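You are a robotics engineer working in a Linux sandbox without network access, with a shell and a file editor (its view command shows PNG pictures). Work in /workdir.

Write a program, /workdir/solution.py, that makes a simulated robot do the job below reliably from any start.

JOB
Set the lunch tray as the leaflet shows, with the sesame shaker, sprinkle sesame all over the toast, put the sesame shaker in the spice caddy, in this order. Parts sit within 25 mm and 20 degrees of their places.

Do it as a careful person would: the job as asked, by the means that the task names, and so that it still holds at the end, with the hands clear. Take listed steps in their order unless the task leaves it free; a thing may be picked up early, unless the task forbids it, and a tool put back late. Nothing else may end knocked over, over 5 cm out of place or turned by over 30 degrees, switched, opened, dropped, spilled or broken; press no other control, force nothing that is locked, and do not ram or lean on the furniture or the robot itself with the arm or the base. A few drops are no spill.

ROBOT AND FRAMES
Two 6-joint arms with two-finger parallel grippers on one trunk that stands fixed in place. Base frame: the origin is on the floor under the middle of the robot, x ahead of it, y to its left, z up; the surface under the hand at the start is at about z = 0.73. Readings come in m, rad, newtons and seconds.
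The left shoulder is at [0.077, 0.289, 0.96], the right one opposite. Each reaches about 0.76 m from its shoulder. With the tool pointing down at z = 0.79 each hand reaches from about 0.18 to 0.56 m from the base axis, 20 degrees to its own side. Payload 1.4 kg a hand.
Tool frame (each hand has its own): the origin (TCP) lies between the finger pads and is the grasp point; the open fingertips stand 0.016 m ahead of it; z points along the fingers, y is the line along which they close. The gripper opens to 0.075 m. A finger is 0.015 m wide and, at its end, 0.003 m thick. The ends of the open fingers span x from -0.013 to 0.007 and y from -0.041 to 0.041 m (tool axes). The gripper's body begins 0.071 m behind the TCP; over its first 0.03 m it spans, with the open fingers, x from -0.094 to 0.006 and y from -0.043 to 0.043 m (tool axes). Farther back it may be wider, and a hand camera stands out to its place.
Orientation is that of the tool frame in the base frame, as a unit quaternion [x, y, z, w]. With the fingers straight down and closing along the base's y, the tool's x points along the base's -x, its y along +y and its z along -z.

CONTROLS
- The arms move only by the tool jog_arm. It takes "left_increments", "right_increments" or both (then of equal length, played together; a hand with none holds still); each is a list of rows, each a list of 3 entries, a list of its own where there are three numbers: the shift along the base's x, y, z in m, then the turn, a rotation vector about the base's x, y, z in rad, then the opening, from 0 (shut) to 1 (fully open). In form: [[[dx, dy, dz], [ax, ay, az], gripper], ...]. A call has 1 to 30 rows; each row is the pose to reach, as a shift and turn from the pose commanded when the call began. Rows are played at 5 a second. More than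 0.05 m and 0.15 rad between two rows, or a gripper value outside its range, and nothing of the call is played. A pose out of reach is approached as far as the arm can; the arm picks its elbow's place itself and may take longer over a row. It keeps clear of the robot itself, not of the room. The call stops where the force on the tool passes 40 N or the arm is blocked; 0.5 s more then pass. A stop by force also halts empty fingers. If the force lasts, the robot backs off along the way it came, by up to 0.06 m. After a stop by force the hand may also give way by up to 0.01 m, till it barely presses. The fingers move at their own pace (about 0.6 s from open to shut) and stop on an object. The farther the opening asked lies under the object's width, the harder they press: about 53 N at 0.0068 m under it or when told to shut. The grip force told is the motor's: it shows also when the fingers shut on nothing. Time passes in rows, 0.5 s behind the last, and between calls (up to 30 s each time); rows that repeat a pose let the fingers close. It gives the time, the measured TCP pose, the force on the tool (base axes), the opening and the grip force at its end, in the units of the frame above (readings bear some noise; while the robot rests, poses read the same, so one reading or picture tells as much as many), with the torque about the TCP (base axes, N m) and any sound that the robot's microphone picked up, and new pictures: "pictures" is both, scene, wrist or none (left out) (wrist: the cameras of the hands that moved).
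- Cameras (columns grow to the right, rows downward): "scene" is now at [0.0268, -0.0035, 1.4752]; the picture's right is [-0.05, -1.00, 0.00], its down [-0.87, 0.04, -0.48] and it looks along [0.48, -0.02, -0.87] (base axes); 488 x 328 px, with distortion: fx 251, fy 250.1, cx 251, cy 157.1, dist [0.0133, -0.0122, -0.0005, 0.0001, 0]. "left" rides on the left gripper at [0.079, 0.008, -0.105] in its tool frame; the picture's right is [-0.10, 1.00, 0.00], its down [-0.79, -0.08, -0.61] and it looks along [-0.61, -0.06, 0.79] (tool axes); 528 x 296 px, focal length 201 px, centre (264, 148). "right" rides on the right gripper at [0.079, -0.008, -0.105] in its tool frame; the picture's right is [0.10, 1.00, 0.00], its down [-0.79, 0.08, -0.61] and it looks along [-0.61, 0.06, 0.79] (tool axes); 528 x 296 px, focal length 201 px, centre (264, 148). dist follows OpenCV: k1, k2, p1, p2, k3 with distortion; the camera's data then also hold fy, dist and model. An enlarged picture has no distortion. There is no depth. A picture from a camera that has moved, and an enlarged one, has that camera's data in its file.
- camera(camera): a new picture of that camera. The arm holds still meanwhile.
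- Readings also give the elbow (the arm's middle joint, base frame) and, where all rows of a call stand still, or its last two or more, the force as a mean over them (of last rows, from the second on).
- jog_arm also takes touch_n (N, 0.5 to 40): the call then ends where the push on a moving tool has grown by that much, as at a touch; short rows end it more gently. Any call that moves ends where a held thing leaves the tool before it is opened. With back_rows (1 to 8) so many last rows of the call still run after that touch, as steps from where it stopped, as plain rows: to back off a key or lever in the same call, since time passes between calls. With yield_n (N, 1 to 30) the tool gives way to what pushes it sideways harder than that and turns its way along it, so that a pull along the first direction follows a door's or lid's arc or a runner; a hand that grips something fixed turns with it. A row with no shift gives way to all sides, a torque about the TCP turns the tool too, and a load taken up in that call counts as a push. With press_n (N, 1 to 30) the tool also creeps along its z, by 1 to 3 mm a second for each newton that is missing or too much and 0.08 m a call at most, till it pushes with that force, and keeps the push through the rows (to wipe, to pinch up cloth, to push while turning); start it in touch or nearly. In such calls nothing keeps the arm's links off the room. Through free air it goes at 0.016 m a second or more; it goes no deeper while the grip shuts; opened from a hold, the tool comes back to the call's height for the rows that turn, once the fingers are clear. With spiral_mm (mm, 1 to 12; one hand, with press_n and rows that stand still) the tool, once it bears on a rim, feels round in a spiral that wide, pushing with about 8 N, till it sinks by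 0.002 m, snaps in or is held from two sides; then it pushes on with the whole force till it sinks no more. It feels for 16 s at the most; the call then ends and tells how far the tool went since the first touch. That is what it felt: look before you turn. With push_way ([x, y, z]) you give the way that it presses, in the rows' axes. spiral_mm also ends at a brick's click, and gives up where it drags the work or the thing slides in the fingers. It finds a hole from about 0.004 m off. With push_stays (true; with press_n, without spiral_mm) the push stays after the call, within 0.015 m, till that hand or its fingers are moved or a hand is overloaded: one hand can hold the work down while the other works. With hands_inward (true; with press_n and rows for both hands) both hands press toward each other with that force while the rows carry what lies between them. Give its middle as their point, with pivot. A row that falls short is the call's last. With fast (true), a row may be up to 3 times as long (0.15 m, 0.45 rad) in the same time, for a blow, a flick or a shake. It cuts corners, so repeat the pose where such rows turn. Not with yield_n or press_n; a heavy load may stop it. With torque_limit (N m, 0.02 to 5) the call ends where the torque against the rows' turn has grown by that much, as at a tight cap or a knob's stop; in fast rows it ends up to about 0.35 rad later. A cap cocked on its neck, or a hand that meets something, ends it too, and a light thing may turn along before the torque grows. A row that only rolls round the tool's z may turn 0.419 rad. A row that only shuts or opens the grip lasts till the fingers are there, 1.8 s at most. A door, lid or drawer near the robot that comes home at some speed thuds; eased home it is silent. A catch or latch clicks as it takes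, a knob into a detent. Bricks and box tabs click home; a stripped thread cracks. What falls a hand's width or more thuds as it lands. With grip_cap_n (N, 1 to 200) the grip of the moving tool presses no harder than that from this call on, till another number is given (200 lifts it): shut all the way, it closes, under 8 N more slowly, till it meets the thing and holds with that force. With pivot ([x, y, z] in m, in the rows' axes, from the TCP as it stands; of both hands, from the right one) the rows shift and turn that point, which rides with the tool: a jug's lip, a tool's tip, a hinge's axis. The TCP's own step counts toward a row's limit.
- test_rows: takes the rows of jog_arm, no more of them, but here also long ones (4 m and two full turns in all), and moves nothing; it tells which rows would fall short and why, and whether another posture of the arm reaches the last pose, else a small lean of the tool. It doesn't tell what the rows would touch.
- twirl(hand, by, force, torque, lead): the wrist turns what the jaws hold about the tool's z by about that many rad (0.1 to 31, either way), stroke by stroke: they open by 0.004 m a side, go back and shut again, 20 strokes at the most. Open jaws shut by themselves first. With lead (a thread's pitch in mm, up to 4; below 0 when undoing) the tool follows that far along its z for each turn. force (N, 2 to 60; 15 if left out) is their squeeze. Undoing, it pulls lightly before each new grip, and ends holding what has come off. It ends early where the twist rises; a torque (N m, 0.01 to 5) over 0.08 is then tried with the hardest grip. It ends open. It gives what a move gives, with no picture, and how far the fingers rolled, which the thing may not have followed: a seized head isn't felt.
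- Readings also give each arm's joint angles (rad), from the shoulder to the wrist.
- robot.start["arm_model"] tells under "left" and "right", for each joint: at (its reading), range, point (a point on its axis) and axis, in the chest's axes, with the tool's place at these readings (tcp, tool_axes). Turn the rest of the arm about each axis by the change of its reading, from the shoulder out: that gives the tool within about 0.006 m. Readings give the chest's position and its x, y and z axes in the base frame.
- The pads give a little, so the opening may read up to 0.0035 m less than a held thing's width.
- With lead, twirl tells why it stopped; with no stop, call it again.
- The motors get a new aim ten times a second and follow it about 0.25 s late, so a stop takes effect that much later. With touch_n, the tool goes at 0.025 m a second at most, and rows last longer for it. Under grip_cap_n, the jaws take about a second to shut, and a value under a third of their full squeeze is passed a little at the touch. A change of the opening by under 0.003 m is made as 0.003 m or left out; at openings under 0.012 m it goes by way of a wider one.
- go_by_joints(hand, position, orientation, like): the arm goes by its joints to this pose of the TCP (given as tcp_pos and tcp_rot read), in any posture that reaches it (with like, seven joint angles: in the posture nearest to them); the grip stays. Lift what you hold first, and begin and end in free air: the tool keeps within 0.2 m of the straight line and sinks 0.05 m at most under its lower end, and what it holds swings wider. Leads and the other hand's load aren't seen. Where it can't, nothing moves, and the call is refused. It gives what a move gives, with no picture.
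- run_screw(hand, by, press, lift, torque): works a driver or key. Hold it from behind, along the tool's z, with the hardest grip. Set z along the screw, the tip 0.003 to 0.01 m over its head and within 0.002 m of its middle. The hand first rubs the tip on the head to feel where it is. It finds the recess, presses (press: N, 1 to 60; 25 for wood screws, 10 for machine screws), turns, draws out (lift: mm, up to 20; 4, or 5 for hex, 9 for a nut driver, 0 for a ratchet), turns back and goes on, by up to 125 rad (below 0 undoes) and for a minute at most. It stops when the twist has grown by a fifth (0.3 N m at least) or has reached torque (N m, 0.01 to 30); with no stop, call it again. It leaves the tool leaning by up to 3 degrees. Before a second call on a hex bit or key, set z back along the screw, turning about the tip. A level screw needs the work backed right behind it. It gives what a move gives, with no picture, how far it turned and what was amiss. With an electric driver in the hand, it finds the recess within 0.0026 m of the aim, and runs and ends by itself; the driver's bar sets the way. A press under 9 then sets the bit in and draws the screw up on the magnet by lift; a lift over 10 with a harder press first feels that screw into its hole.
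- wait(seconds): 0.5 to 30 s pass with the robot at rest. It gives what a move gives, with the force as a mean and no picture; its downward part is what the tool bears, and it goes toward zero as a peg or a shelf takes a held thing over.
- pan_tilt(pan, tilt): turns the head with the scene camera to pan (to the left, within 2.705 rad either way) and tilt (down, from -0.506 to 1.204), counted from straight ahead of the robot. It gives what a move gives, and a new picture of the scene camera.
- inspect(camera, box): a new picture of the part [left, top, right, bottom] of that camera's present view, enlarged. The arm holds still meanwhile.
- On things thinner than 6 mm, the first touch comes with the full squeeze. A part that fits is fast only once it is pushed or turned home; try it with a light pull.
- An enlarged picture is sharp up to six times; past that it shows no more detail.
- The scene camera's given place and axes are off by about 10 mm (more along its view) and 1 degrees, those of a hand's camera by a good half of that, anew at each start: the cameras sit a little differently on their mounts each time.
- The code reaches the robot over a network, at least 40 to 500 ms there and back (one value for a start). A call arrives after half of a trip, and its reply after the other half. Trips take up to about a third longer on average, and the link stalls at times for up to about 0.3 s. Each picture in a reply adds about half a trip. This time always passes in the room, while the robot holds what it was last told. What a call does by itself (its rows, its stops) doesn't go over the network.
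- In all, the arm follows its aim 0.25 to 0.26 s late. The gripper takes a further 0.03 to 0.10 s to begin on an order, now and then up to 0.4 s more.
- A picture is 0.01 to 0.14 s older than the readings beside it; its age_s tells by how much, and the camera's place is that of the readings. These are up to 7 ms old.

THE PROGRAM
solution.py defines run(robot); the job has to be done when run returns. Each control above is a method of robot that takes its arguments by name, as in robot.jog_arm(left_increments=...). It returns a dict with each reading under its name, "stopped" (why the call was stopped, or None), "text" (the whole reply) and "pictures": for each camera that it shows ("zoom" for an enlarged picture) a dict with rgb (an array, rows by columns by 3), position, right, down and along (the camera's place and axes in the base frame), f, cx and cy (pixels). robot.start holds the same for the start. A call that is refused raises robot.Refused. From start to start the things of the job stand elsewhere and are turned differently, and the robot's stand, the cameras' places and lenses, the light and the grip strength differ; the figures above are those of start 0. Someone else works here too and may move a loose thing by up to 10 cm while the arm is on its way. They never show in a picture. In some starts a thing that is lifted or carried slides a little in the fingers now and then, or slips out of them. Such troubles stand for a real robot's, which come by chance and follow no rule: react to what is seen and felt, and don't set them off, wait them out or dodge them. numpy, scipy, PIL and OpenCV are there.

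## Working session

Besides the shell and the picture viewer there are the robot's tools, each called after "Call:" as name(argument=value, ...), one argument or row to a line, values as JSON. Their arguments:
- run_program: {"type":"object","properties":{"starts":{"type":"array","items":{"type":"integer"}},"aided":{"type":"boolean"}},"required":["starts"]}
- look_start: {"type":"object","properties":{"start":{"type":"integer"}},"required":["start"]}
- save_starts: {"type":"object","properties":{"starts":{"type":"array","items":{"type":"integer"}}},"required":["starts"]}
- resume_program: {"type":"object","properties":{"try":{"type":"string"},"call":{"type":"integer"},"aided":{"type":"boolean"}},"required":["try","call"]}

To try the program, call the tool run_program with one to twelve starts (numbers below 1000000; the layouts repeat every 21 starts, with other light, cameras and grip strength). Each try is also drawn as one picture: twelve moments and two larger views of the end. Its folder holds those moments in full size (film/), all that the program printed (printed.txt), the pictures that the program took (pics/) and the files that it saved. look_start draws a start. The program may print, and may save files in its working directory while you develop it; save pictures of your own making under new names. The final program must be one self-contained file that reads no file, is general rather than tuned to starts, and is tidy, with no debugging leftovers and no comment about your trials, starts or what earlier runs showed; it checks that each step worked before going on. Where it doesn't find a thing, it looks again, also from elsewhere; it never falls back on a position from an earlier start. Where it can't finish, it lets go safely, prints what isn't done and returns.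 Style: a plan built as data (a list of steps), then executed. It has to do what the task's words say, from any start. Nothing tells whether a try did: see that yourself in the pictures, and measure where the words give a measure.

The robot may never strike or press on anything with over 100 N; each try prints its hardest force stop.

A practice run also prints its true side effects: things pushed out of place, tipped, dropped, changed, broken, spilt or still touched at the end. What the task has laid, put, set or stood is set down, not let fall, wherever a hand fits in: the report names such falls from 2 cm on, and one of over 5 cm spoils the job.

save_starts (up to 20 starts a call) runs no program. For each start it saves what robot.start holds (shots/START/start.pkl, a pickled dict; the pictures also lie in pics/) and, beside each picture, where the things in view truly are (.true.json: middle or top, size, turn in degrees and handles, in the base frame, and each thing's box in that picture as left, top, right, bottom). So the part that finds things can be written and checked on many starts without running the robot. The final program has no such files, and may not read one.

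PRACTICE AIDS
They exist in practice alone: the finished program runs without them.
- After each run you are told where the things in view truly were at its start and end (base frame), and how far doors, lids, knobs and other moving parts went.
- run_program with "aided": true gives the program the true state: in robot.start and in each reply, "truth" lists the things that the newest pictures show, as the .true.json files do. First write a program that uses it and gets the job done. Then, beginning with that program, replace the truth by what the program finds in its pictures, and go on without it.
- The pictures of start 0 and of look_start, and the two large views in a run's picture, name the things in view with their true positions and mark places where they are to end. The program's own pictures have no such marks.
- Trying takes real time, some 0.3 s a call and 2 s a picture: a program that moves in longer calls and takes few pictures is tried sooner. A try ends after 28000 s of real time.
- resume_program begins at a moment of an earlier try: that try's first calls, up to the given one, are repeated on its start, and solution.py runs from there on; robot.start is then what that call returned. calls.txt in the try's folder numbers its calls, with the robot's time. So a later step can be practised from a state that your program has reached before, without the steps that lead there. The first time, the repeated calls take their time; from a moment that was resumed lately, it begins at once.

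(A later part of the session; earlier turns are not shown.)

```bash
cd /workdir; cat src/e_motion.py src/g_world.py
```

```text
# ---------------------------------------------------------------- one arm

BACKLASH = np.array([0.0007, 0.0035, 0.002, 0.012, 0.009, 0.010])
FLEX = np.array([0.0, 0.0, 0.0, 0.14, 0.21, 0.0])
# What may be wrong with the readings: the arm's stand, the tool, each joint's zero, each joint's passing play.
ERROR_SPREAD = np.array([0.015, 0.015, 0.012, 0.012, 0.012, 0.02] + [0.002] * 3 + [0.007] * 3
                        + [0.002, 0.002, 0.004, 0.04, 0.025, 0.035] + [0.002, 0.002, 0.001, 0.004, 0.004, 0.006])
STAND, TOOL, ZERO, PLAY = (slice(k, k + 6) for k in range(0, 24, 6))
SPARE = 0.05


def joint_line(*stops):
    """Closely spaced joint angles from stop to stop."""
    parts = [np.linspace(a, b, int(abs(b - a).max() / 0.04) + 2) for a, b in zip(stops, stops[1:])]
    return np.vstack(parts)


class Arm:
    """Moves one arm in the frame of the scene camera, and learns from the hand's camera where it truly is."""

    def __init__(self, robot, hand):
        self.robot, self.hand = robot, hand
        self.errors, self.covariance = np.zeros(24), np.diag(ERROR_SPREAD ** 2)
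        self.slack, self.opening = np.zeros(6), OPENING
        self.gains, self.calibrated = np.ones(3), False
        self.held = self.grip = None
        self.q = np.zeros(6)
        self.read(robot.start)
        self.lens = View(robot.start["pictures"][hand])
        self.mount = inverse(chain(hand, self.q)[0]) @ self.lens.given

    def read(self, reply):
        q = np.delete(reply[self.hand + "_joint angles"], 2)
        keep = np.ones(24)
        keep[PLAY] = np.exp(-np.linalg.norm(q - self.q) / 1.0)
        self.errors = self.errors * keep
        self.covariance = self.covariance * np.outer(keep, keep) + np.diag((1 - keep ** 2) * ERROR_SPREAD ** 2)
        self.q, self.width, self.squeeze = q, reply[self.hand + "_width"], reply[self.hand + "_grip_force"]
        return reply

    def feels(self, name, least=0.0):
        """Whether the fingers press on something as wide as the named thing."""
        width = HOLDS[name].width
        return self.squeeze >= least and max(width - 0.007, 0.4 * width) < self.width < width + 0.006

    def model(self, q, errors):
        """The true stand, joint offsets and tool offset under these errors."""
        tool, points, axes = chain(self.hand, q)
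        lever = (points[..., 4, :] + tool[..., :3, 3])[..., None, :] / 2 - points
        offsets = errors[ZERO] + errors[PLAY] + FLEX * np.sum(np.cross(lever, -UP) * axes, -1)
        base = frame(shoulder(self.hand))
        return nudged(base, errors[STAND]) @ inverse(base), offsets, nudged(frame(), errors[TOOL])

    def tool_at(self, q, errors=None):
        stand, offsets, tip = self.model(q, self.errors if errors is None else errors)
        return stand @ chain(self.hand, q + offsets)[0] @ tip

    @property
    def tool(self):
        return self.tool_at(self.q)

    def joints(self, tools):
        """The joint readings that bring the tool to these true poses, and the room left to the limits."""
        stand, _, tip = self.model(self.q, self.errors)
        q, room = joints_for(self.hand, inverse(stand) @ tools @ inverse(tip))
        q = q - self.model(q, self.errors)[1]
        return q, np.minimum(room, np.minimum(q - JOINT_LOW, JOINT_HIGH - q).min(-1))

    def links(self, q):
        """The true tool poses, and the points and axes of the joints."""
        stand, offsets, tip = self.model(q, self.errors)
        tools, points, axes = chain(self.hand, q + offsets)
        return stand @ tools @ tip, apply(stand, points), axes

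    def camera(self):
        """Where the hand's camera should be, that pose's covariance, and how it changes with the errors."""
        pose = self.tool @ self.mount
        slopes = np.array([gap(pose, self.tool_at(self.q, self.errors + 1e-4 * e) @ self.mount) / 1e-4
                           for e in np.eye(24)]).T
        return pose, slopes @ self.covariance @ slopes.T, slopes

    def learn(self, found, information):
        """Takes in the camera's pose that a picture gave, fitted with camera() as its prior."""
        expected, spread, slopes = self.camera()
        gain = self.covariance @ slopes.T @ np.linalg.inv(spread)
        left = np.linalg.inv(np.linalg.inv(spread) + information)
        self.errors = self.errors + gain @ gap(expected, found)
        self.covariance = self.covariance - gain @ (spread - left) @ gain.T

    def play(self, joints, rests=2, **options):
        """One call through these joint angles, with the joints' backlash taken up."""
        start, last, rows = chain(self.hand, self.q + BACKLASH * self.slack)[0], self.q, []
        for q in joints:
            self.slack, last = np.clip(self.slack + (q - last) / 0.003, -1, 1), q
            step = gap(start, chain(self.hand, q + BACKLASH * self.slack)[0])
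            rows.append([step[:3].tolist(), step[3:].tolist(), self.opening / OPENING])
        try:
            reply = self.read(self.robot.jog_arm(**{self.hand + "_increments": rows + rows[-1:] * rests}, **options))
        except self.robot.Refused as refusal:
            raise Trouble(f"a move was refused: {refusal}")
        if self.held and not self.feels(self.held, 0.4 * bool(reply["stopped"])):
            name, self.held = self.held, None
            raise Slip(name)
        if "out of reach" in reply["text"] or reply["stopped"] and "grip_cap_n" not in options:
            raise Trouble(f"the {self.hand} arm was stopped: {reply['stopped'] or 'out of reach'}")
        return reply

    def follow(self, path, speed=0.04):
        """Along closely spaced joint angles, setting off and stopping gently; speed is in metres per row."""
        path = np.vstack([self.q, path])
        tools = chain(self.hand, path)[0]
        steps = np.maximum(np.linalg.norm(np.diff(tools[:, :3, 3], axis=0), axis=1),
                           0.35 * np.linalg.norm(rotvec(tools[1:, :3, :3] @ inverse(tools[:-1])[:, :3, :3]), axis=1))
        along = np.r_[0, np.cumsum(steps + 1e-9)]
        calls = int(along[-1] / (17 * speed)) + 1
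        share = np.linspace(0, 1, int(1.5 * along[-1] / calls / speed) + 3)[1:]
        for k in range(calls):
            stations = (k + share ** 2 * (3 - 2 * share)) * along[-1] / calls
            self.play(np.transpose([np.interp(stations, along, q) for q in path.T]), rests=2 * (k == calls - 1))

    def reach(self, tool, speed=0.015, within=0.0015):
        """Straight to a true pose nearby, going after what is left of the way."""
        q, room = self.joints(tool)
        if room < 0:
            raise Trouble("a pose is out of reach")
        for _ in range(3):
            self.follow(joint_line(self.q, q), speed)
            if np.linalg.norm(gap(self.tool, tool) * [1, 1, 1, 0.08, 0.08, 0.04]) < within:
                break

    def creep(self, point, *shifts):
        """Takes a point that rides on the hand through small shifts. The wrist, which has much play, stays as it is."""
        _, points, axes = self.links(self.q)
        steps = np.array(shifts) @ np.linalg.inv(np.cross(axes[:3], point - points[:3]))
        self.follow(self.q + np.pad(steps, ((0, 0), (0, 3))), 0.004)

    def fingers(self, opening, force=200):
        self.opening = float(np.clip(opening, 0, OPENING))
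        self.play([self.q], rests=1 if opening else 7, grip_cap_n=force)

    def box_round(self, point, width):
        """The part of the hand's picture, that many pixels wide, that shows a point."""
        self.lens.pose = self.tool @ self.mount
        half = self.lens.size * width / self.lens.size[0] / 2
        middle = np.clip(self.lens.project(point), half, self.lens.size - half)
        return np.r_[middle - half, middle + half].astype(int).tolist()

    def view(self, box=None):
        """What the hand's camera sees, all of it or enlarged, with the hand itself blocked out."""
        reply = self.robot.inspect(camera=self.hand, box=box) if box else self.robot.camera(camera=self.hand)
        view = View(reply["pictures"]["zoom" if box else self.hand], self.gains, self.mount)
        margin = int(view.f / 70) + 1
        for side, k in product((-1, 1), range(len(FINGER) - 1)):
            view.block(finger_corners(self.width, side)[4 * k:4 * k + 8], margin)
        view.block(BODY_CORNERS, margin)
        view.pose = self.tool @ self.mount
        return view


# ---------------------------------------------------------------- knowing where things are

HEAD = (-0.08, 1.0)
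SEARCH_ORDER = ("tray", "leaflet", "plate", "toast", "bowl", "milk", "jelly", "mandarin", "salad", "spoon", "straw",
                "shaker", "caddy")
STANDS = {"spoon": ("rest", 0.012), "straw": ("holder", 0.005)}
LOOKOUTS = ((0.40, 0.35), (0.40, 0.05), (0.52, 0.30))
ROBOT_POINTS = grid(np.linspace(-0.1, 0.16, 6), np.linspace(-0.44, 0.44, 30), [0.03, 0.128])


class World:
    """The poses of the things, kept up to date from the scene camera and the hands' cameras."""

    def __init__(self, robot):
        self.robot = robot
        self.arms = [Arm(robot, hand) for hand in SIDE]
        self.poses = {"robot": frame([0, 0, TABLE])}
        self.missing, self.taken = set(SEARCH_ORDER), set()
        self.eye = self.gains = self.boxes = self.lens = self.plain = None
        self.top, self.sprinkled = 0.0, False

    def held(self):
        return [arm.held for arm in self.arms if arm.held]

    def shaped(self):
        """The things whose outlines can be fitted."""
        unfit = ["leaflet", "toast"] + [name for name in riders("milk", self.poses) if name not in self.held()]
        return {name: pose for name, pose in self.poses.items() if name in SHAPES and name not in unfit}

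    def forget(self, name):
        self.missing |= {name} & set(SEARCH_ORDER)
        self.poses = without(self.poses, name)

    def put(self, name, pose):
        """Records a thing's pose, and that of what rides on it or holds it."""
        for rider in riders(name, self.poses):
            self.poses[rider] = pose @ inverse(self.poses[name]) @ self.poses[rider]
        if name in STANDS and name not in self.taken:
            self.poses[STANDS[name][0]] = pose
        self.poses[name] = pose

    def scene_view(self):
        """The table in one sharp picture, with the robot blocked out."""
        if self.boxes is None:
            whole = self.lens = View(self.robot.pan_tilt(pan=HEAD[0], tilt=HEAD[1])["pictures"]["scene"])
            width, height = (whole.size * 0.35).astype(int)
            top = int(np.clip(whole.project([0.93, 0, TABLE])[1], 0, whole.size[1] - 2 * height))
            self.boxes = [[int(u), v, int(u + width), int(v + height)] for v in (top, int(top + height - 4))
                          for u in np.linspace(0, whole.size[0] - width, 3)]
        picture = stitch([self.robot.inspect(camera="scene", box=box)["pictures"]["zoom"] for box in self.boxes])
        if self.gains is None:
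            self.gains = white_balance(picture)
        view = View(picture, self.gains, self.eye)
        view.blocked = cv2.dilate((picture["rgb"].max(2) == 0).astype(np.float32), np.ones((5, 5)))
        view.block(apply(self.poses["robot"], ROBOT_POINTS), 10)
        cube = grid([-0.05, 0.05], [-0.05, 0.05], [-0.05, 0.05])
        for arm in self.arms:
            tool, joints, _ = arm.links(arm.q)
            stations = np.vstack([joints[1:5], tool[:3, 3]])
            for a, b in zip(stations, stations[1:]):
                view.block(np.vstack([a + cube, b + cube]))
        return view

    def find(self, view, name):
        """A thing's pose in a view, sought where it was and then on the whole table; None if it isn't there."""
        if name == "straw" and "straw" in self.taken and "milk" in self.poses and sticks_out(view, self.poses["milk"]):
            return shifted(self.poses["milk"], SEAT * UP)
        if name in self.lost():
            return None
        regions = [(TABLE_LOW, TABLE_HIGH)]
        if name == "toast":
            regions = [self.poses["plate"][:2, 3] + [[-0.015], [0.015]]] if "plate" in self.poses else []
        elif name in self.poses:
            regions.insert(0, self.poses[name][:2, 3] + [[-0.14], [0.14]])
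        lift = STANDS[name][1] if name in STANDS and name not in self.taken else 0.0
        yaws = np.arange(-2.2, -0.9, 0.025) if name == "leaflet" else None
        for low, high in regions:
            score, pose = detect(view, name, low, high, TABLE + lift, yaws)
            if score > SHAPES[name].needs:
                if name not in ("tray", "caddy", "leaflet"):
                    pose[2, 3] = floor_under(pose[:3, 3], self.poses) + lift
                if name == "tray":
                    facing = yaw_of(self.poses[name]) if name in self.poses else np.radians(-125)
                    pose[:3, :3] = about(2, facing + wrap(yaw_of(pose) - facing, np.pi))
                return pose
        return None

    def scan(self, view, names, camera=None):
        """Finds the named things in a view, each where no other has been found, and fits them to their outlines."""
        blocked, covers, found = view.blocked, {}, []
        for name in SEARCH_ORDER:
            view.blocked = np.max([blocked, *[cover for other, cover in covers.items()
                                              if other != "leaflet" or name not in FALLS]], 0)
            pose = self.find(view, name) if name in names else None
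            if pose is not None:
                self.put(name, pose)
                found.append(name)
            if (pose is not None or name not in names and name in self.poses) and name not in ("tray", "plate", "shaker"):
                body = "plate" if name == "toast" else name
                covers[name] = view.mask(apply(self.poses[body], SHAPES[body].points))
        view.blocked = blocked
        spreads = {name: looseness(0.008, 0, 0, 0.1 * bool(SHAPES[name].period)) for name in found if name in self.shaped()}
        if spreads:
            poses, _, _ = fit(view, self.shaped(), spreads, camera)
            for name in spreads:
                self.put(name, poses[name])
        gone = {name for name in names if name not in self.poses or self.in_sight(view, name)}
        self.missing = (self.missing | gone) - set(found)

    def in_sight(self, view, name):
        """Whether most of a thing would be in a view if it were still where it was."""
        return sample(view.blocked, view.project(apply(self.poses[name], SHAPES[name].points)), 1.0).mean() < 0.25

    def survey(self):
        """Parks the empty hands and finds everything anew."""
        for arm in self.arms:
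            if not arm.held:
                self.park(arm)
        view = self.scene_view()
        if self.eye is None:
            self.scan(view, SEARCH_ORDER, (view.given, looseness(0.001, 0.015, 0.02, 0.001)))
            self.eye = self.lens.pose = view.pose
        self.top = np.maximum(self.top, table_top(view))
        self.scan(view, [name for name in SEARCH_ORDER if name not in self.held()])
        for name in self.lost():
            self.locate(name, view)

    def lookouts(self):
        """Views of the table from elsewhere, by the cameras of the empty hands."""
        for (x, y), arm in product(LOOKOUTS, self.arms[::-1]):
            if not arm.held and "tray" in self.poses:
                self.prepare(arm)
                self.go(arm, arm.joints(frame([x, y * SIDE[arm.hand], 0.96], about(1, -0.5) @ DOWN))[0])
                self.look(arm)
                view = self.hand_view(arm)
                self.park(arm)
                yield view

    def require(self, name):
        """Makes sure that a thing has been found, with the hands' cameras if the scene camera doesn't show it."""
        for view in self.lookouts() if name in self.missing - set(self.lost()) else []:
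            self.scan(view, [name])
            if name not in self.missing:
                break
        if name in self.missing or name not in self.poses:
            raise Trouble(f"the {name} isn't found")

    def lost(self):
        """The things that may have toppled since they were last in a hand."""
        return [name for name in FALLS if name in self.taken & self.missing and not {name, fallen(name)} & set(self.held())]

    def locate(self, name, scene):
        """Finds a lost thing however it lies: roughly in one view, then well with two more from a hand's camera."""
        self.forget(name)
        self.forget(fallen(name))
        middle = FALLS[name].length / 2 * UP
        for view in concatenated([scene], self.lookouts()):
            score, pose = max([best_pose([view], name, point, self.poses, self.top)
                               for point in likely_points(view, name, self.poses, self.top)], key=itemgetter(0))
            if score > 0.15:
                break
        else:
            return
        point, views = apply(pose, middle), [view]
        arm = min(self.arms, key=lambda arm: bool(arm.held) + np.linalg.norm(point - shoulder(arm.hand)))
        self.prepare(arm)
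        for _ in range(2):
            self.go(arm, vantage(arm, point, views, self.poses))
            self.look(arm)
            views.append(self.hand_view(arm, arm.box_round(point, 240)))
        self.park(arm)
        _, pose = best_pose(views, name, point, self.poses, self.top)
        if tilt_of(pose) < 0.25:
            foot = apply(pose, middle) - middle
            floor = floor_under(foot, self.poses)
            self.put(name, frame(np.r_[foot[:2], foot[2] if foot[2] > floor + 0.008 else floor]))
            self.missing.discard(name)
        else:
            self.poses[fallen(name)] = pose @ inverse(FALLS[name].lying)

    def seed_counts(self):
        """How many seeds lie round each of the toast's spots."""
        toast, cell = self.poses["toast"], 0.0006
        middle = self.lens.project(toast[:3, 3] + 0.02 * UP)
        box = np.r_[middle - [51, 34], middle + [51, 34]].astype(int).tolist()
        view = View(self.robot.inspect(camera="scene", box=box)["pictures"]["zoom"], self.gains, self.eye)
        corner = toast[:2, 3] - 0.1
        seeds = specks(view.plan_view(view.rgb, toast[2, 3] + 0.02, corner, (334, 334), cell)) * cell + corner
        counts = np.sum(np.linalg.norm(seeds[:, None] - apply(toast, TOAST_SPOTS)[:, :2], axis=2) < 0.016, 0)
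        if self.plain is None:
            self.plain = counts
        return counts - self.plain

    def go(self, arm, joints):
        arm.follow(joint_line(*route(arm, joints, self.poses, arm.width)))

    def park(self, arm):
        side = SIDE[arm.hand]
        joints = joints_for(arm.hand, frame([0.10, 0.62 * side, 0.94], about(2, 1.45 * side) @ DOWN))[0]
        if abs(joints - arm.q).max() > 0.15:
            self.go(arm, joints)

    def hand_view(self, arm, box=None):
        view = arm.view(box)
        view.block(apply(self.poses["robot"], ROBOT_POINTS), 4)
        return view

    def look(self, arm, target=None):
        """Fits the hand's camera and the things that it sees to each other; tells how well each was seen."""
        view = self.hand_view(arm)
        expected, spread, _ = arm.camera()
        if arm.held:
            self.put(arm.held, arm.tool @ inverse(arm.grip))
        poses = self.shaped()
        spreads = {name: looseness(0.005 if name in (target, "caddy") else 0.002, 0.0005, 0.003,
                                   0.03 * bool(SHAPES[name].period))
                   for name in poses if name != arm.held and name not in self.missing}
        spreads["tray"] = looseness(0.001, 0.0005, 0.002, 0.005)
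        doubt = np.sqrt(np.trace(spread[3:, 3:]))
        if doubt > 0.02:
            align(view, {name: poses[name] for name in spreads}, min(2.5 * doubt, 0.16))
        poses, seen, information = fit(view, poses, spreads, (expected, spread))
        if target in seen and seen[target][1] > 10 and seen[target][0] < (0.15 if arm.held else 0.3):
            raise Trouble(f"the {target} isn't where it was")
        arm.learn(view.pose, information)
        for name in spreads:
            if seen[name][0] > 0.5:
                self.put(name, poses[name])
        if arm.held:
            seen[arm.held] = self.feel(arm, view)
        return seen

    def feel(self, arm, view):
        """Fits the held thing's pose in the hand."""
        name, pose = arm.held, arm.tool @ inverse(arm.grip)
        lever = arm.tool[:3, 3] - pose[:3, 3]
        spread = looseness(0.003, 0.002, HOLDS[name].sag, 0.05 * bool(SHAPES[name].period or HOLDS[name].flare), lever)
        poses, seen, _ = fit(view, {name: pose}, {name: spread}, reaches=(12, 8, 5, 3, 2, 2))
        if seen[name][0] > 0.4:
            arm.grip = inverse(poses[name]) @ arm.tool
        self.put(name, arm.tool @ inverse(arm.grip))
        return seen[name]

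    def prepare(self, arm):
        """Before an arm's first use: finds its camera's place from the fingertips, and its errors from the tray."""
        if arm.calibrated:
            return
        side, middle = SIDE[arm.hand], self.poses["tray"][:3, 3]
        spot = np.array([np.clip(middle[0] - 0.03, 0.29, 0.42), middle[1] + 0.05 * side, 0.90])
        arm.opening, mount = OPENING, None
        for roll, tilt in ((0.0, 0.0), (-0.9, -0.25), (0.6, -0.3)):
            goal = arm.joints(frame(spot, about(2, side * roll) @ about(1, tilt) @ DOWN))[0]
            arm.follow(joint_line(*route(arm, goal, self.poses, OPENING)))
            if mount is None:
                reply = self.robot.inspect(camera=arm.hand, box=[158, 60, 370, 179])
                arm.gains = white_balance(reply["pictures"]["zoom"])
                mount = fit_mount(View(reply["pictures"]["zoom"], arm.gains), chain(arm.hand, arm.q)[0], arm.width)
                arm.mount = arm.mount if mount is None else mount
            self.look(arm)
        arm.calibrated = True
        self.poses["robot"] = arm.model(arm.q, arm.errors)[0] @ frame([0, 0, TABLE])
```

```bash
cd /workdir; cat src/f_plan.py
```

```text
# ---------------------------------------------------------------- keeping clear

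SAFE_HEIGHT = TABLE + 0.15
PAD_X = -0.001


def finger_points(width):
    levels = [0.016, 0.006, -0.004, -0.017, -0.03, -0.043, -0.056, -0.075]
    x0, x1, thick = (np.interp(np.negative(levels), -FINGER[:, 0], column) for column in FINGER.T[1:])
    return np.array([[x, side * (width / 2 + t), z] for z, a, b, t in zip(levels, x0, x1, thick)
                     for x in np.linspace(a, b, int((b - a) / 0.018) + 2) for side in (-1, 1)])


def hand_balls(arm, q):
    """Centres and radii of balls round the gripper's body, its camera, the wrist and the forearm."""
    tools, joints, axes = arm.links(q)
    body = grid([-0.078, -0.055, -0.031, -0.008], [-0.028, 0.0, 0.028], [-0.088])
    stalk = [[0.025, 0, -0.112], [0.05, 0, -0.112], [0.087, 0.008 * SIDE[arm.hand], -0.115], [-0.044, 0, -0.125]]
    motor = SIDE[arm.hand] * axes[:, 4]
    links = np.stack([joints[:, 4], joints[:, 4] + 0.04 * motor, joints[:, 4] + 0.07 * motor, joints[:, 3],
                      0.7 * joints[:, 3] + 0.3 * joints[:, 2]], 1)
    radii = np.r_[[0.023] * len(body), 0.018, 0.018, 0.027, 0.042, 0.046, 0.044, 0.042, 0.056, 0.05]
    return np.concatenate([apply(tools, np.vstack([body, stalk])), links], 1), radii


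def thing_points(name):
    """Points round the foot and the top of a thing, in its own frame."""
    if name in HULLS:
        return HULLS[name]
    rings = [oblong(s.half_x, s.half_y, s.corner, z, s.x) for s in SOLIDS[name] for z in (0.0, s.top)]
    return np.unique(np.vstack(rings).round(4), axis=0)


def offsets(points, poses, near):
    """For each solid: which of the points are near it, how far they are beside it, and how far above it."""
    for name, pose in poses.items():
        local = (points - pose[:3, 3]).astype(np.float32) @ pose[:3, :3].astype(np.float32)
        for s in SOLIDS[name]:
            x, y, above = abs(local[:, 0] - s.x) - s.half_x, abs(local[:, 1] - s.y) - s.half_y, local[:, 2] - s.top
            which = np.flatnonzero((x < near) & (y < near) & (above < near))
            x, y = x[which] + s.corner, y[which] + s.corner
            beside = np.hypot(np.maximum(x, 0), np.maximum(y, 0)) + np.minimum(np.maximum(x, y), 0) - s.corner
            yield which, abs(beside + s.wall / 2) - s.wall / 2 if s.wall else beside, above[which]


def clearance(points, poses, radii=0.0, most=0.03):
    """The least distance between each set of balls (sets x balls x 3) and the table or any thing."""
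    flat = points.reshape(-1, 3)
    distance = flat[:, 2] - TABLE
    for which, beside, above in offsets(flat, poses, most + np.max(radii)):
        distance[which] = np.minimum(distance[which], np.maximum(beside, above))
    return np.minimum((distance.reshape(points.shape[:-1]) - radii).min(-1), most)


def rise_needed(points, poses, radii=0.0, margin=0.012):
    """How far each set of balls has to rise to pass over everything with a margin."""
    flat, room = points.reshape(-1, 3), np.broadcast_to(radii, points.shape[:-1]).ravel() + margin
    rise = TABLE + room - flat[:, 2]
    for which, beside, above in offsets(flat, poses, room.max() + 0.05):
        rise[which] = np.maximum(rise[which], np.where(beside < room[which], room[which] - above, -1.0))
    return rise.reshape(points.shape[:-1]).max(-1)


def hand_clearance(arm, q, width, poses, touching=None):
    """The hand's clearance at these joint angles; only its fingers may come to the thing that it is touching."""
    others = {name: pose for name, pose in poses.items() if name != touching}
    points = finger_points(width)
    fingers = apply(arm.tool_at(q), points) + np.outer(0.006 * ramp(points[:, 2], -0.03, 0.0), UP)
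    centres, radii = hand_balls(arm, q)
    return np.minimum(clearance(fingers, others), clearance(centres, poses, radii))


def lift_needed(arm, name, grip, things, poses, margin=0.012, guess=0.04):
    """How far each pose of a held thing has to rise, at a guess by that much, till it and the hand are clear."""
    carried = np.vstack([thing_points(name), apply(grip, finger_points(HOLDS[name].width))])
    centres, radii = hand_balls(arm, arm.joints(shifted(things, guess * UP) @ grip)[0])
    return np.maximum(rise_needed(apply(things, carried), poses, margin=margin),
                      rise_needed(centres - guess * UP, poses, radii, margin - 0.002))


# ---------------------------------------------------------------- routes

def way_back(tools):
    """The shift that draws each hand back and raises it by 1."""
    way = UP - 2 * tools[..., :3, 2] * (tools[..., 2:3, 2] < -0.3)
    return way / way[..., 2:]


def raised(arm, q, height=SAFE_HEIGHT, inward=0.0):
    """Joint angles with the hand drawn back till all of it is over that height, as far as the joints allow."""
    tool = arm.tool_at(q)
    centres, radii = hand_balls(arm, q[None])
    rise = max(height - min(tool[2, 3] - 0.02, (centres[0, :, 2] - radii).min()), 0.0)
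    out = unit((tool[:3, 3] - shoulder(arm.hand)) * [1, 1, 0])
    q = arm.joints(shifted(tool, rise * way_back(tool) - inward * out))[0]
    return np.clip(q, JOINT_LOW + [0.1, 0.1, 0.5, 0.1, 0.1, 0.1], JOINT_HIGH - 0.1)


def route(arm, goal, poses, width):
    """Stops that take the empty hand up, across and down to the goal's joint angles without touching anything."""
    best = (np.inf, None)
    for extra, pull_first, pull_last in product((0.0, 0.05), (0.0, 0.08, 0.2), (0.0, 0.08, 0.2)):
        first = [raised(arm, arm.q, SAFE_HEIGHT + extra * (k > 0), pull_first * (k > 0)) for k in range(2)]
        last = [raised(arm, goal, SAFE_HEIGHT + extra * (k < 1), pull_last * (k < 1)) for k in range(2)]
        stops = [arm.q, *first, *last, goal]
        room = hand_clearance(arm, joint_line(*stops[1:-1]), width, poses).min()
        cost = abs(np.diff(stops, axis=0)).max(1).sum() - 200 * room
        if room > 0.004 and cost < best[0]:
            best = (cost, stops)
        if room >= 0.03:
            break
    if best[1] is None:
        raise Trouble("no clear way for the hand")
    return best[1]


def vantage(arm, point, views, poses):
    """Joint angles from which the hand's camera looks down on a point, from a side that other views lack."""
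    headings, tilts, rolls = grid(np.arange(12) * np.pi / 6, [0.0, 0.25, 0.5, 0.75], np.arange(8) * np.pi / 4).T
    tools = frame(point, about(2, headings) @ about(1, tilts) @ about(2, rolls) @ DOWN) @ frame([-0.02, 0.0, -0.13])
    q, room = arm.joints(tools)
    sights = unit((tools @ arm.mount)[:, :3, 3] - point)
    likeness = np.max([sights @ unit(view.pose[:3, 3] - point) for view in views], 0) + 2 * ramp(sights[:, 2], 0.85, 0.0)
    costs = np.where((room > 2 * SPARE) & (hand_clearance(arm, q, OPENING, poses) >= 0.025), likeness, np.inf)
    if np.isinf(costs.min()):
        raise Trouble("no place to look from")
    return q[np.argmin(costs)]


def carry_route(arm, name, grip, start, goal, poses):
    """Joint angles that carry an upright thing from over start to over goal as low as the things between allow.

    Returns the cost, the joint angles and the heights over start and goal; None where there is no such way.
    """
    t = np.linspace(0, 1, 41)
    chord = goal[:3, 3] - start[:3, 3]
    side = np.cross(UP, chord) / (np.linalg.norm(chord[:2]) + 1e-6)
    spin = wrap(yaw_of(goal) - yaw_of(start))
    ways = [(0.0, 0.0)] + [(size * sign, size * sign * skew) for size in (0.05, 0.1, 0.17) for sign in (-1, 1)
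                           for skew in (0.0, -0.6, 0.6)]
    best = None
    for angle, (bow, skew) in product((spin, spin - 2 * np.pi * np.sign(spin)), ways):
        bulge = bow * np.sin(np.pi * t) + skew * np.sin(2 * np.pi * t)
        things = frame(start[:3, 3] + np.outer(t, chord) + np.outer(bulge, side), about(2, yaw_of(start) + t * angle))
        things[:, 2, 3] = TABLE
        if arm.joints(shifted(things, 0.04 * UP) @ grip)[1].min() < -0.1:
            continue
        rise = lift_needed(arm, name, grip, things, poses)
        rise[[0, -1]] = np.maximum(rise[[0, -1]], np.array([start[2, 3], goal[2, 3]]) - TABLE + 0.012)
        length = np.linalg.norm(np.diff(things[:, :3, 3], axis=0), axis=1).sum() + 0.1 * abs(angle)
        rise = np.max(rise - 0.5 * np.maximum(abs(t[:, None] - t) * length - 0.02, 0), 1)
        q, room = arm.joints(shifted(things, np.outer(rise, UP)) @ grip)
        cost = 0.25 * length + 3 * rise.max() + 3 * rise.mean() + max(0.15 - room.min(), 0)
        if room.min() > SPARE / 2 and abs(np.diff(q, axis=0)).max() < 0.4 and (best is None or cost < best[0]):
            best = (cost, q, TABLE + rise[[0, -1]])
    return best


def swing_route(arm, name, grip, start, goal, poses):
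    """Joint angles that tip a held thing from one posture to another, clear of all else; None if there are none."""
    things = arm.tool_at(np.linspace(start, goal, 25)) @ inverse(grip)
    rise = np.maximum(lift_needed(arm, name, grip, things, poses, 0.016, 0.0), 0)
    rise = np.max(rise - 0.008 * np.maximum(abs(np.arange(25)[:, None] - np.arange(25)) - 1, 0), 1)
    q, room = arm.joints(shifted(things, np.outer(rise, UP)) @ grip)
    tilts = tilt_of(things)
    return joint_line(start, *q, goal) if room.min() > 0 and tilts.max() < tilts[[0, -1]].max() + 0.05 else None


# ---------------------------------------------------------------- grips

ASKEW = 0.2  # a held thing that is tilted by more has to be righted before it is carried
TILTS = np.radians([0, 12, -12, 24, -24, 33, -33, 41, -41, 47, -47, 52, -52, 56, -56])


def grips_for(name):
    """Tool poses in the thing's frame, and what each costs for not being square to it."""
    hold, grips, costs = HOLDS[name], [], []
    for point, lean, tilt, flip in product(hold.points, hold.leans, TILTS, (0.0, np.pi)):
        square = about(0, lean - hold.flare)
        rotation = square @ about(1, tilt) @ about(2, flip) @ DOWN
        lowest = max(((square.T @ rotation) @ [x, 0, FINGER[0, 0]])[2] for x in FINGER[0, 1:3])
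        centre = ((square.T @ rotation) @ [PAD_X, 0, FINGER[0, 0]])[2]
        reach = hold.depth + (centre - lowest) * (hold.depth < 0.005)
        tip = point + reach * (square @ -UP if hold.flare or hold.depth < 0.005 else rotation[:, 2])
        grips.append(frame(tip - rotation @ [PAD_X, 0, FINGER[0, 0]], rotation))
        costs.append(0.5 * tilt ** 2 + 2 * abs(lean) + 10 * np.linalg.norm(np.subtract(point, hold.points[0])))
    return np.array(grips), np.array(costs)


def spins_of(name):
    return frame(rotation=about(2, np.arange(HOLDS[name].spins) * 2 * np.pi / HOLDS[name].spins))


def standoff(name, thing, tools):
    """The tool poses drawn back from a grip till the fingertips are clear over the thing."""
    rise = thing[2, 3] + SOLIDS[name][0].top + 0.035 - tools[..., 2, 3]
    way = np.cross(tools[..., :3, 1], np.cross(UP, tools[..., :3, 1])) if HOLDS[name].width < 0.015 else way_back(tools)
    return shifted(tools, way * (rise / way[..., 2])[..., None])


def release_width(name):
    return min(max(HOLDS[name].width + 0.009, 0.013), HOLDS[name].opening)


def release_pose(name, thing, grips):
    """The tool poses that hold a thing at its place, or as little over it as keeps the fingertips off the floor."""
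    lowest = apply(grips, finger_points(release_width(name)))[..., 2].min(-1)
    return shifted(thing @ grips, np.maximum(-lowest, 0)[..., None] * UP)


def grip_costs(arm, name, thing, tools, width, poses, spare=SPARE):
    """What it costs to come down to each tool pose at a thing, by the room to joint limits and to other things."""
    shape, tools = tools.shape[:-2], tools.reshape(-1, 4, 4)
    (q, room), (q_over, room_over) = arm.joints(tools), arm.joints(standoff(name, thing, tools))
    room = np.minimum(room, room_over)
    costs, able = np.full(len(tools), np.inf), np.flatnonzero(room > spare)
    if len(able):
        poses = dict(poses, **{name: thing})
        free = np.minimum(*[hand_clearance(arm, joints[able], width, poses, name) for joints in (q, q_over)])
        costs[able] = np.where(free > 0.1 * spare - 0.003, 3 * ramp(free, 0.014, 0.0) ** 2 + 2 * ramp(room[able], 0.3, 0.0) ** 2, np.inf)
    return costs.reshape(shape)


def cocked(name, rotation):
    """The turn of a thing about its grip point that shutting fingers give it when they come askew by that much."""
    point = frame(HOLDS[name].points[0])
    return point @ frame(rotation=turn(rotation)) @ inverse(point)


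def righted(arm, name, grip, pose, poses):
    """An upright pose near that of a held thing, clear of all else, with the way there; None if there is none."""
    start, level = arm.joints(pose @ grip)[0], upright(pose)
    level[2, 3] = TABLE
    offsets = grid(*[np.linspace(-0.16, 0.16, 9)] * 2, [0.0])
    things = (shifted(level, offsets)[:, None] @ frame(rotation=about(2, np.linspace(-2.0, 2.0, 11)))).reshape(-1, 4, 4)
    things = shifted(things, np.outer(lift_needed(arm, name, grip, things, poses), UP))
    q, room = arm.joints(things @ grip)
    costs = abs(q - start).max(1) + 10 * things[:, 2, 3] + np.where(room > 2 * SPARE, ramp(room, 0.3, 0.0), np.inf)
    for k in np.argsort(costs)[:min(np.isfinite(costs).sum(), 8)]:
        way = swing_route(arm, name, grip, start, q[k], poses)
        if way is not None:
            return things[k], way
    return None


class Choice(NamedTuple):
    """How to take a thing: the tool's pose in its frame, and how the thing turns as the fingers shut."""
    cost: float
    arm: Arm
    grip: np.ndarray
    cock: np.ndarray


def choose_grip(arms, name, start, goal, poses, further=None):
    """The cheapest way to both take the thing at start and set it at goal; None if there is none.

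    further(arm, grip) is what a grip costs for the work between the two. A goal of None only asks for lifting it.
    """
    grips, costs = grips_for(name)
    spins, options = spins_of(name), []
    standing = {other: pose for other, pose in poses.items() if other != name}
    others = without(poses, name)
    yaws, end = np.arange(len(spins)) * 2 * np.pi / len(spins), start if goal is None else goal
    turning = 0.15 * abs(wrap(yaw_of(end) - yaw_of(start) + yaws - yaws[:, None]))
    for arm, askew in product(arms, HOLDS[name].askew):
        cock = spins @ cocked(name, askew) @ inverse(spins)
        take = grip_costs(arm, name, start, start @ (cock @ spins)[:, None] @ grips, HOLDS[name].opening, standing)
        leave = 0.0 if goal is None else grip_costs(
            arm, name, goal, release_pose(name, goal, spins[:, None] @ grips), release_width(name), others)
        total = take[:, None] + leave + turning[..., None] + costs + 20 * np.linalg.norm(askew)
        for g in np.flatnonzero(np.isfinite(total).any((0, 1))) if further else []:
            total[..., g] += further(arm, grips[g])
        for k in np.argsort(total, None)[np.arange(16) ** 2 % total.size]:
            i, j, g = np.unravel_index(k, total.shape)
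            if np.isfinite(total[i, j, g]):
                options.append((Choice(total[i, j, g], arm, spins[i] @ grips[g], cock[i]), end @ spins[j] @ inverse(spins[i])))
    for choice, end in sorted(options, key=lambda option: option[0].cost):
        lifted = (start @ choice.cock,)
        if tilt_of(start @ choice.cock) > ASKEW:
            lifted = righted(choice.arm, name, choice.grip, start @ choice.cock, others)
        if lifted and goal is None:
            return choice
        way = lifted and carry_route(choice.arm, name, choice.grip, upright(lifted[0]), end, others)
        if way:
            return choice._replace(cost=choice.cost + way[0])
    return None


def free_spots(name, poses, top):
    """Points of the table and the tray where a thing can stand well clear of all else."""
    spots = grid(np.arange(0.24, 0.62, 0.02), np.arange(-0.56, 0.50, 0.02), [TABLE])
    spots[:, 2] = [floor_under(spot, poses) for spot in spots]
    radius = np.linalg.norm(thing_points(name)[:, :2], axis=1).max() + 0.016
    foot = lathe(*[(r, 0.003) for r in np.linspace(0, radius, 8)])[::3]
    inland = on_table(top, spots[:, None] + circle(radius + 0.012, 0.0, 12)).all(1)
    return spots[inland & (clearance(spots[:, None] + foot, without(poses, name)) > 0.002)]


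def floor_under(point, poses):
    """The height of what a thing with its middle at that point stands on."""
    for name in ("caddy", "tray"):
        floor = SOLIDS[name][0]
        if name in poses and np.all(abs(apply(inverse(poses[name]), point)[:2]) < floor[:2]):
            return TABLE + floor.top
    return TABLE


def spread_out(spots, count, spacing=0.05):
    """The first spots of a list that keep some distance from each other."""
    chosen = []
    for spot in spots:
        if len(chosen) < count and all(np.linalg.norm(spot - other) > spacing for other in chosen):
            chosen.append(spot)
    return chosen


def choose_relay(arms, name, goal, poses, top, further=None):
    """A free pose that one grip can bring the thing to, and another from there to its goal; None if there is none."""
    start, options = poses[name], []
    spots, near = free_spots(name, poses, top), (start if goal is None else goal)[:2, 3]
    spots = spots[np.argsort(np.linalg.norm(spots[:, :2] - (near + [0.36, -0.1]) / 2, axis=1))]
    turns = np.arange(8) * np.pi / 4 if goal is None else [0.0, 0.5, -0.5] if SHAPES[name].period else [0.0]
    for spot, turned in product(spread_out(spots, 40), turns):
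        pose = frame(spot, about(2, yaw_of(start) + turned))
        second = choose_grip(arms, name, pose, goal, dict(without(poses, name), **{name: pose}), further)
        first = second and choose_grip(arms, name, start, pose, poses)
        if first:
            options.append((first.cost + second.cost, pose))
        if len(options) == 5:
            break
    return min(options, key=itemgetter(0))[1] if options else None


def in_the_way(arms, name, goal, poses):
    """What can be lifted and leaves no room to take the named thing, or to set it at its goal; None if nothing does."""
    start = poses[name]
    goal = goal if choose_grip(arms, name, start, None, poses) else None
    near = (start if goal is None else goal)[:2, 3]
    others = set(without(poses, name)) & {"bowl", "salad", "milk", "mandarin", "jelly", "spoon"}
    for other in sorted(others, key=lambda other: np.linalg.norm(poses[other][:2, 3] - near))[:3]:
        frees = choose_grip(arms, name, start, goal, without(poses, other))
        if frees and choose_grip(arms, other, poses[other], None, poses):
            return other
    return None


def sight_cost(arm, grip):
    """What a grip on the straw costs for the view that the hand's camera has of its tip."""
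    camera = grip @ arm.mount
    tip = inverse(camera)[:3, 3]
    return (np.linalg.norm(camera[:2, 3]) / camera[2, 3]) ** 2 if -0.68 < tip[1] / tip[2] < -0.2 else np.inf


# ---------------------------------------------------------------- tipping the shaker

DRY_TIP, LEAST_TIP, USUAL_TIP, MOST_TIP = np.radians([106, 121, 132, 138])
MOUTH = np.array([0.0, 0.0, 0.086])
SHAKE = frame([0.0, 0.0, -0.045])
LEAD = np.array([0.015, 0.0, 0.0])
INWARD = 0.8  # seeds bounce, so the aim lies nearer to the toast's middle than the spot does
TOAST_SPOTS = np.array([(0.035 * x, 0.032 * y, 0.02) for x, y in (
    (0, 0), (-1, -1), (1, -1), (1, 1), (-1, 1), (-1, 0), (0, -1), (1, 0), (0, 1))])


def tipped(toast, spots, tips, heading, spin):
    """The shaker's poses that strew seeds on each of the toast's spots, tipped by each of the tips.

    It tips toward heading and is turned by spin about its own axis; for columns of these there are rows of poses.
    """
    rotations = about(2, heading) @ about(1, tips) @ about(2, spin)
    mouths = apply(toast, spots * [INWARD, INWARD, 1]) - about(2, heading) @ LEAD
    return frame(mouths - rotations @ MOUTH, rotations)


def cleared(arm, grip, shakers, poses):
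    """The shaker's poses raised till it and the hand are clear of everything, at both ends of a shake."""
    flat, others = shakers.reshape(-1, 4, 4), without(poses, "shaker")
    rise = np.maximum(*[lift_needed(arm, "shaker", grip, flat @ stroke, others, margin, 0.07)
                        for stroke, margin in ((frame(), 0.018), (SHAKE, 0.012))])
    return shifted(flat, np.outer(rise, UP)).reshape(shakers.shape)


def choose_pour(arm, grip, poses, tip=USUAL_TIP):
    """The cheapest way to tip the shaker that far over the toast: its cost, and its heading and spin."""
    ways = np.array(list(product(np.arange(36) * np.pi / 18, repeat=2)))
    spots = np.tile(TOAST_SPOTS[1:5], (2, 1))
    shakers = tipped(poses["toast"], spots, np.repeat([tip, DRY_TIP], 4), ways[:, :1], ways[:, 1:])
    q, room = arm.joints(shifted(shakers, 0.07 * UP) @ grip)
    able = (room.min(1) > 0) & (np.ptp(q, axis=1).max(1) < 1.3)
    if not able.any():
        return np.inf, None
    shakers = cleared(arm, grip, shakers[able], poses)
    room = arm.joints(np.hstack([shakers, shakers[:, :4] @ SHAKE]) @ grip)[1].min(1)
    fall = apply(shakers[:, :4], [MOUTH])[..., 0, 2] - apply(poses["toast"], spots[:4])[:, 2]
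    costs = np.where((room > SPARE) & (fall.max(1) < 0.13), 40 * fall.mean(1) + 2 * ramp(room, 0.3, 0.0) ** 2, np.inf)
    return costs.min(), ways[able][np.argmin(costs)]


def farthest_pour(arm, poses, wish):
    """The way to tip the held shaker as nearly as far as wished, and how far that is."""
    for tip in np.arange(min(wish, MOST_TIP), LEAST_TIP - 0.05, -np.radians(1)):
        cost, way = choose_pour(arm, arm.grip, poses, tip)
        if np.isfinite(cost):
            return way, tip
    return None, 0.0
```

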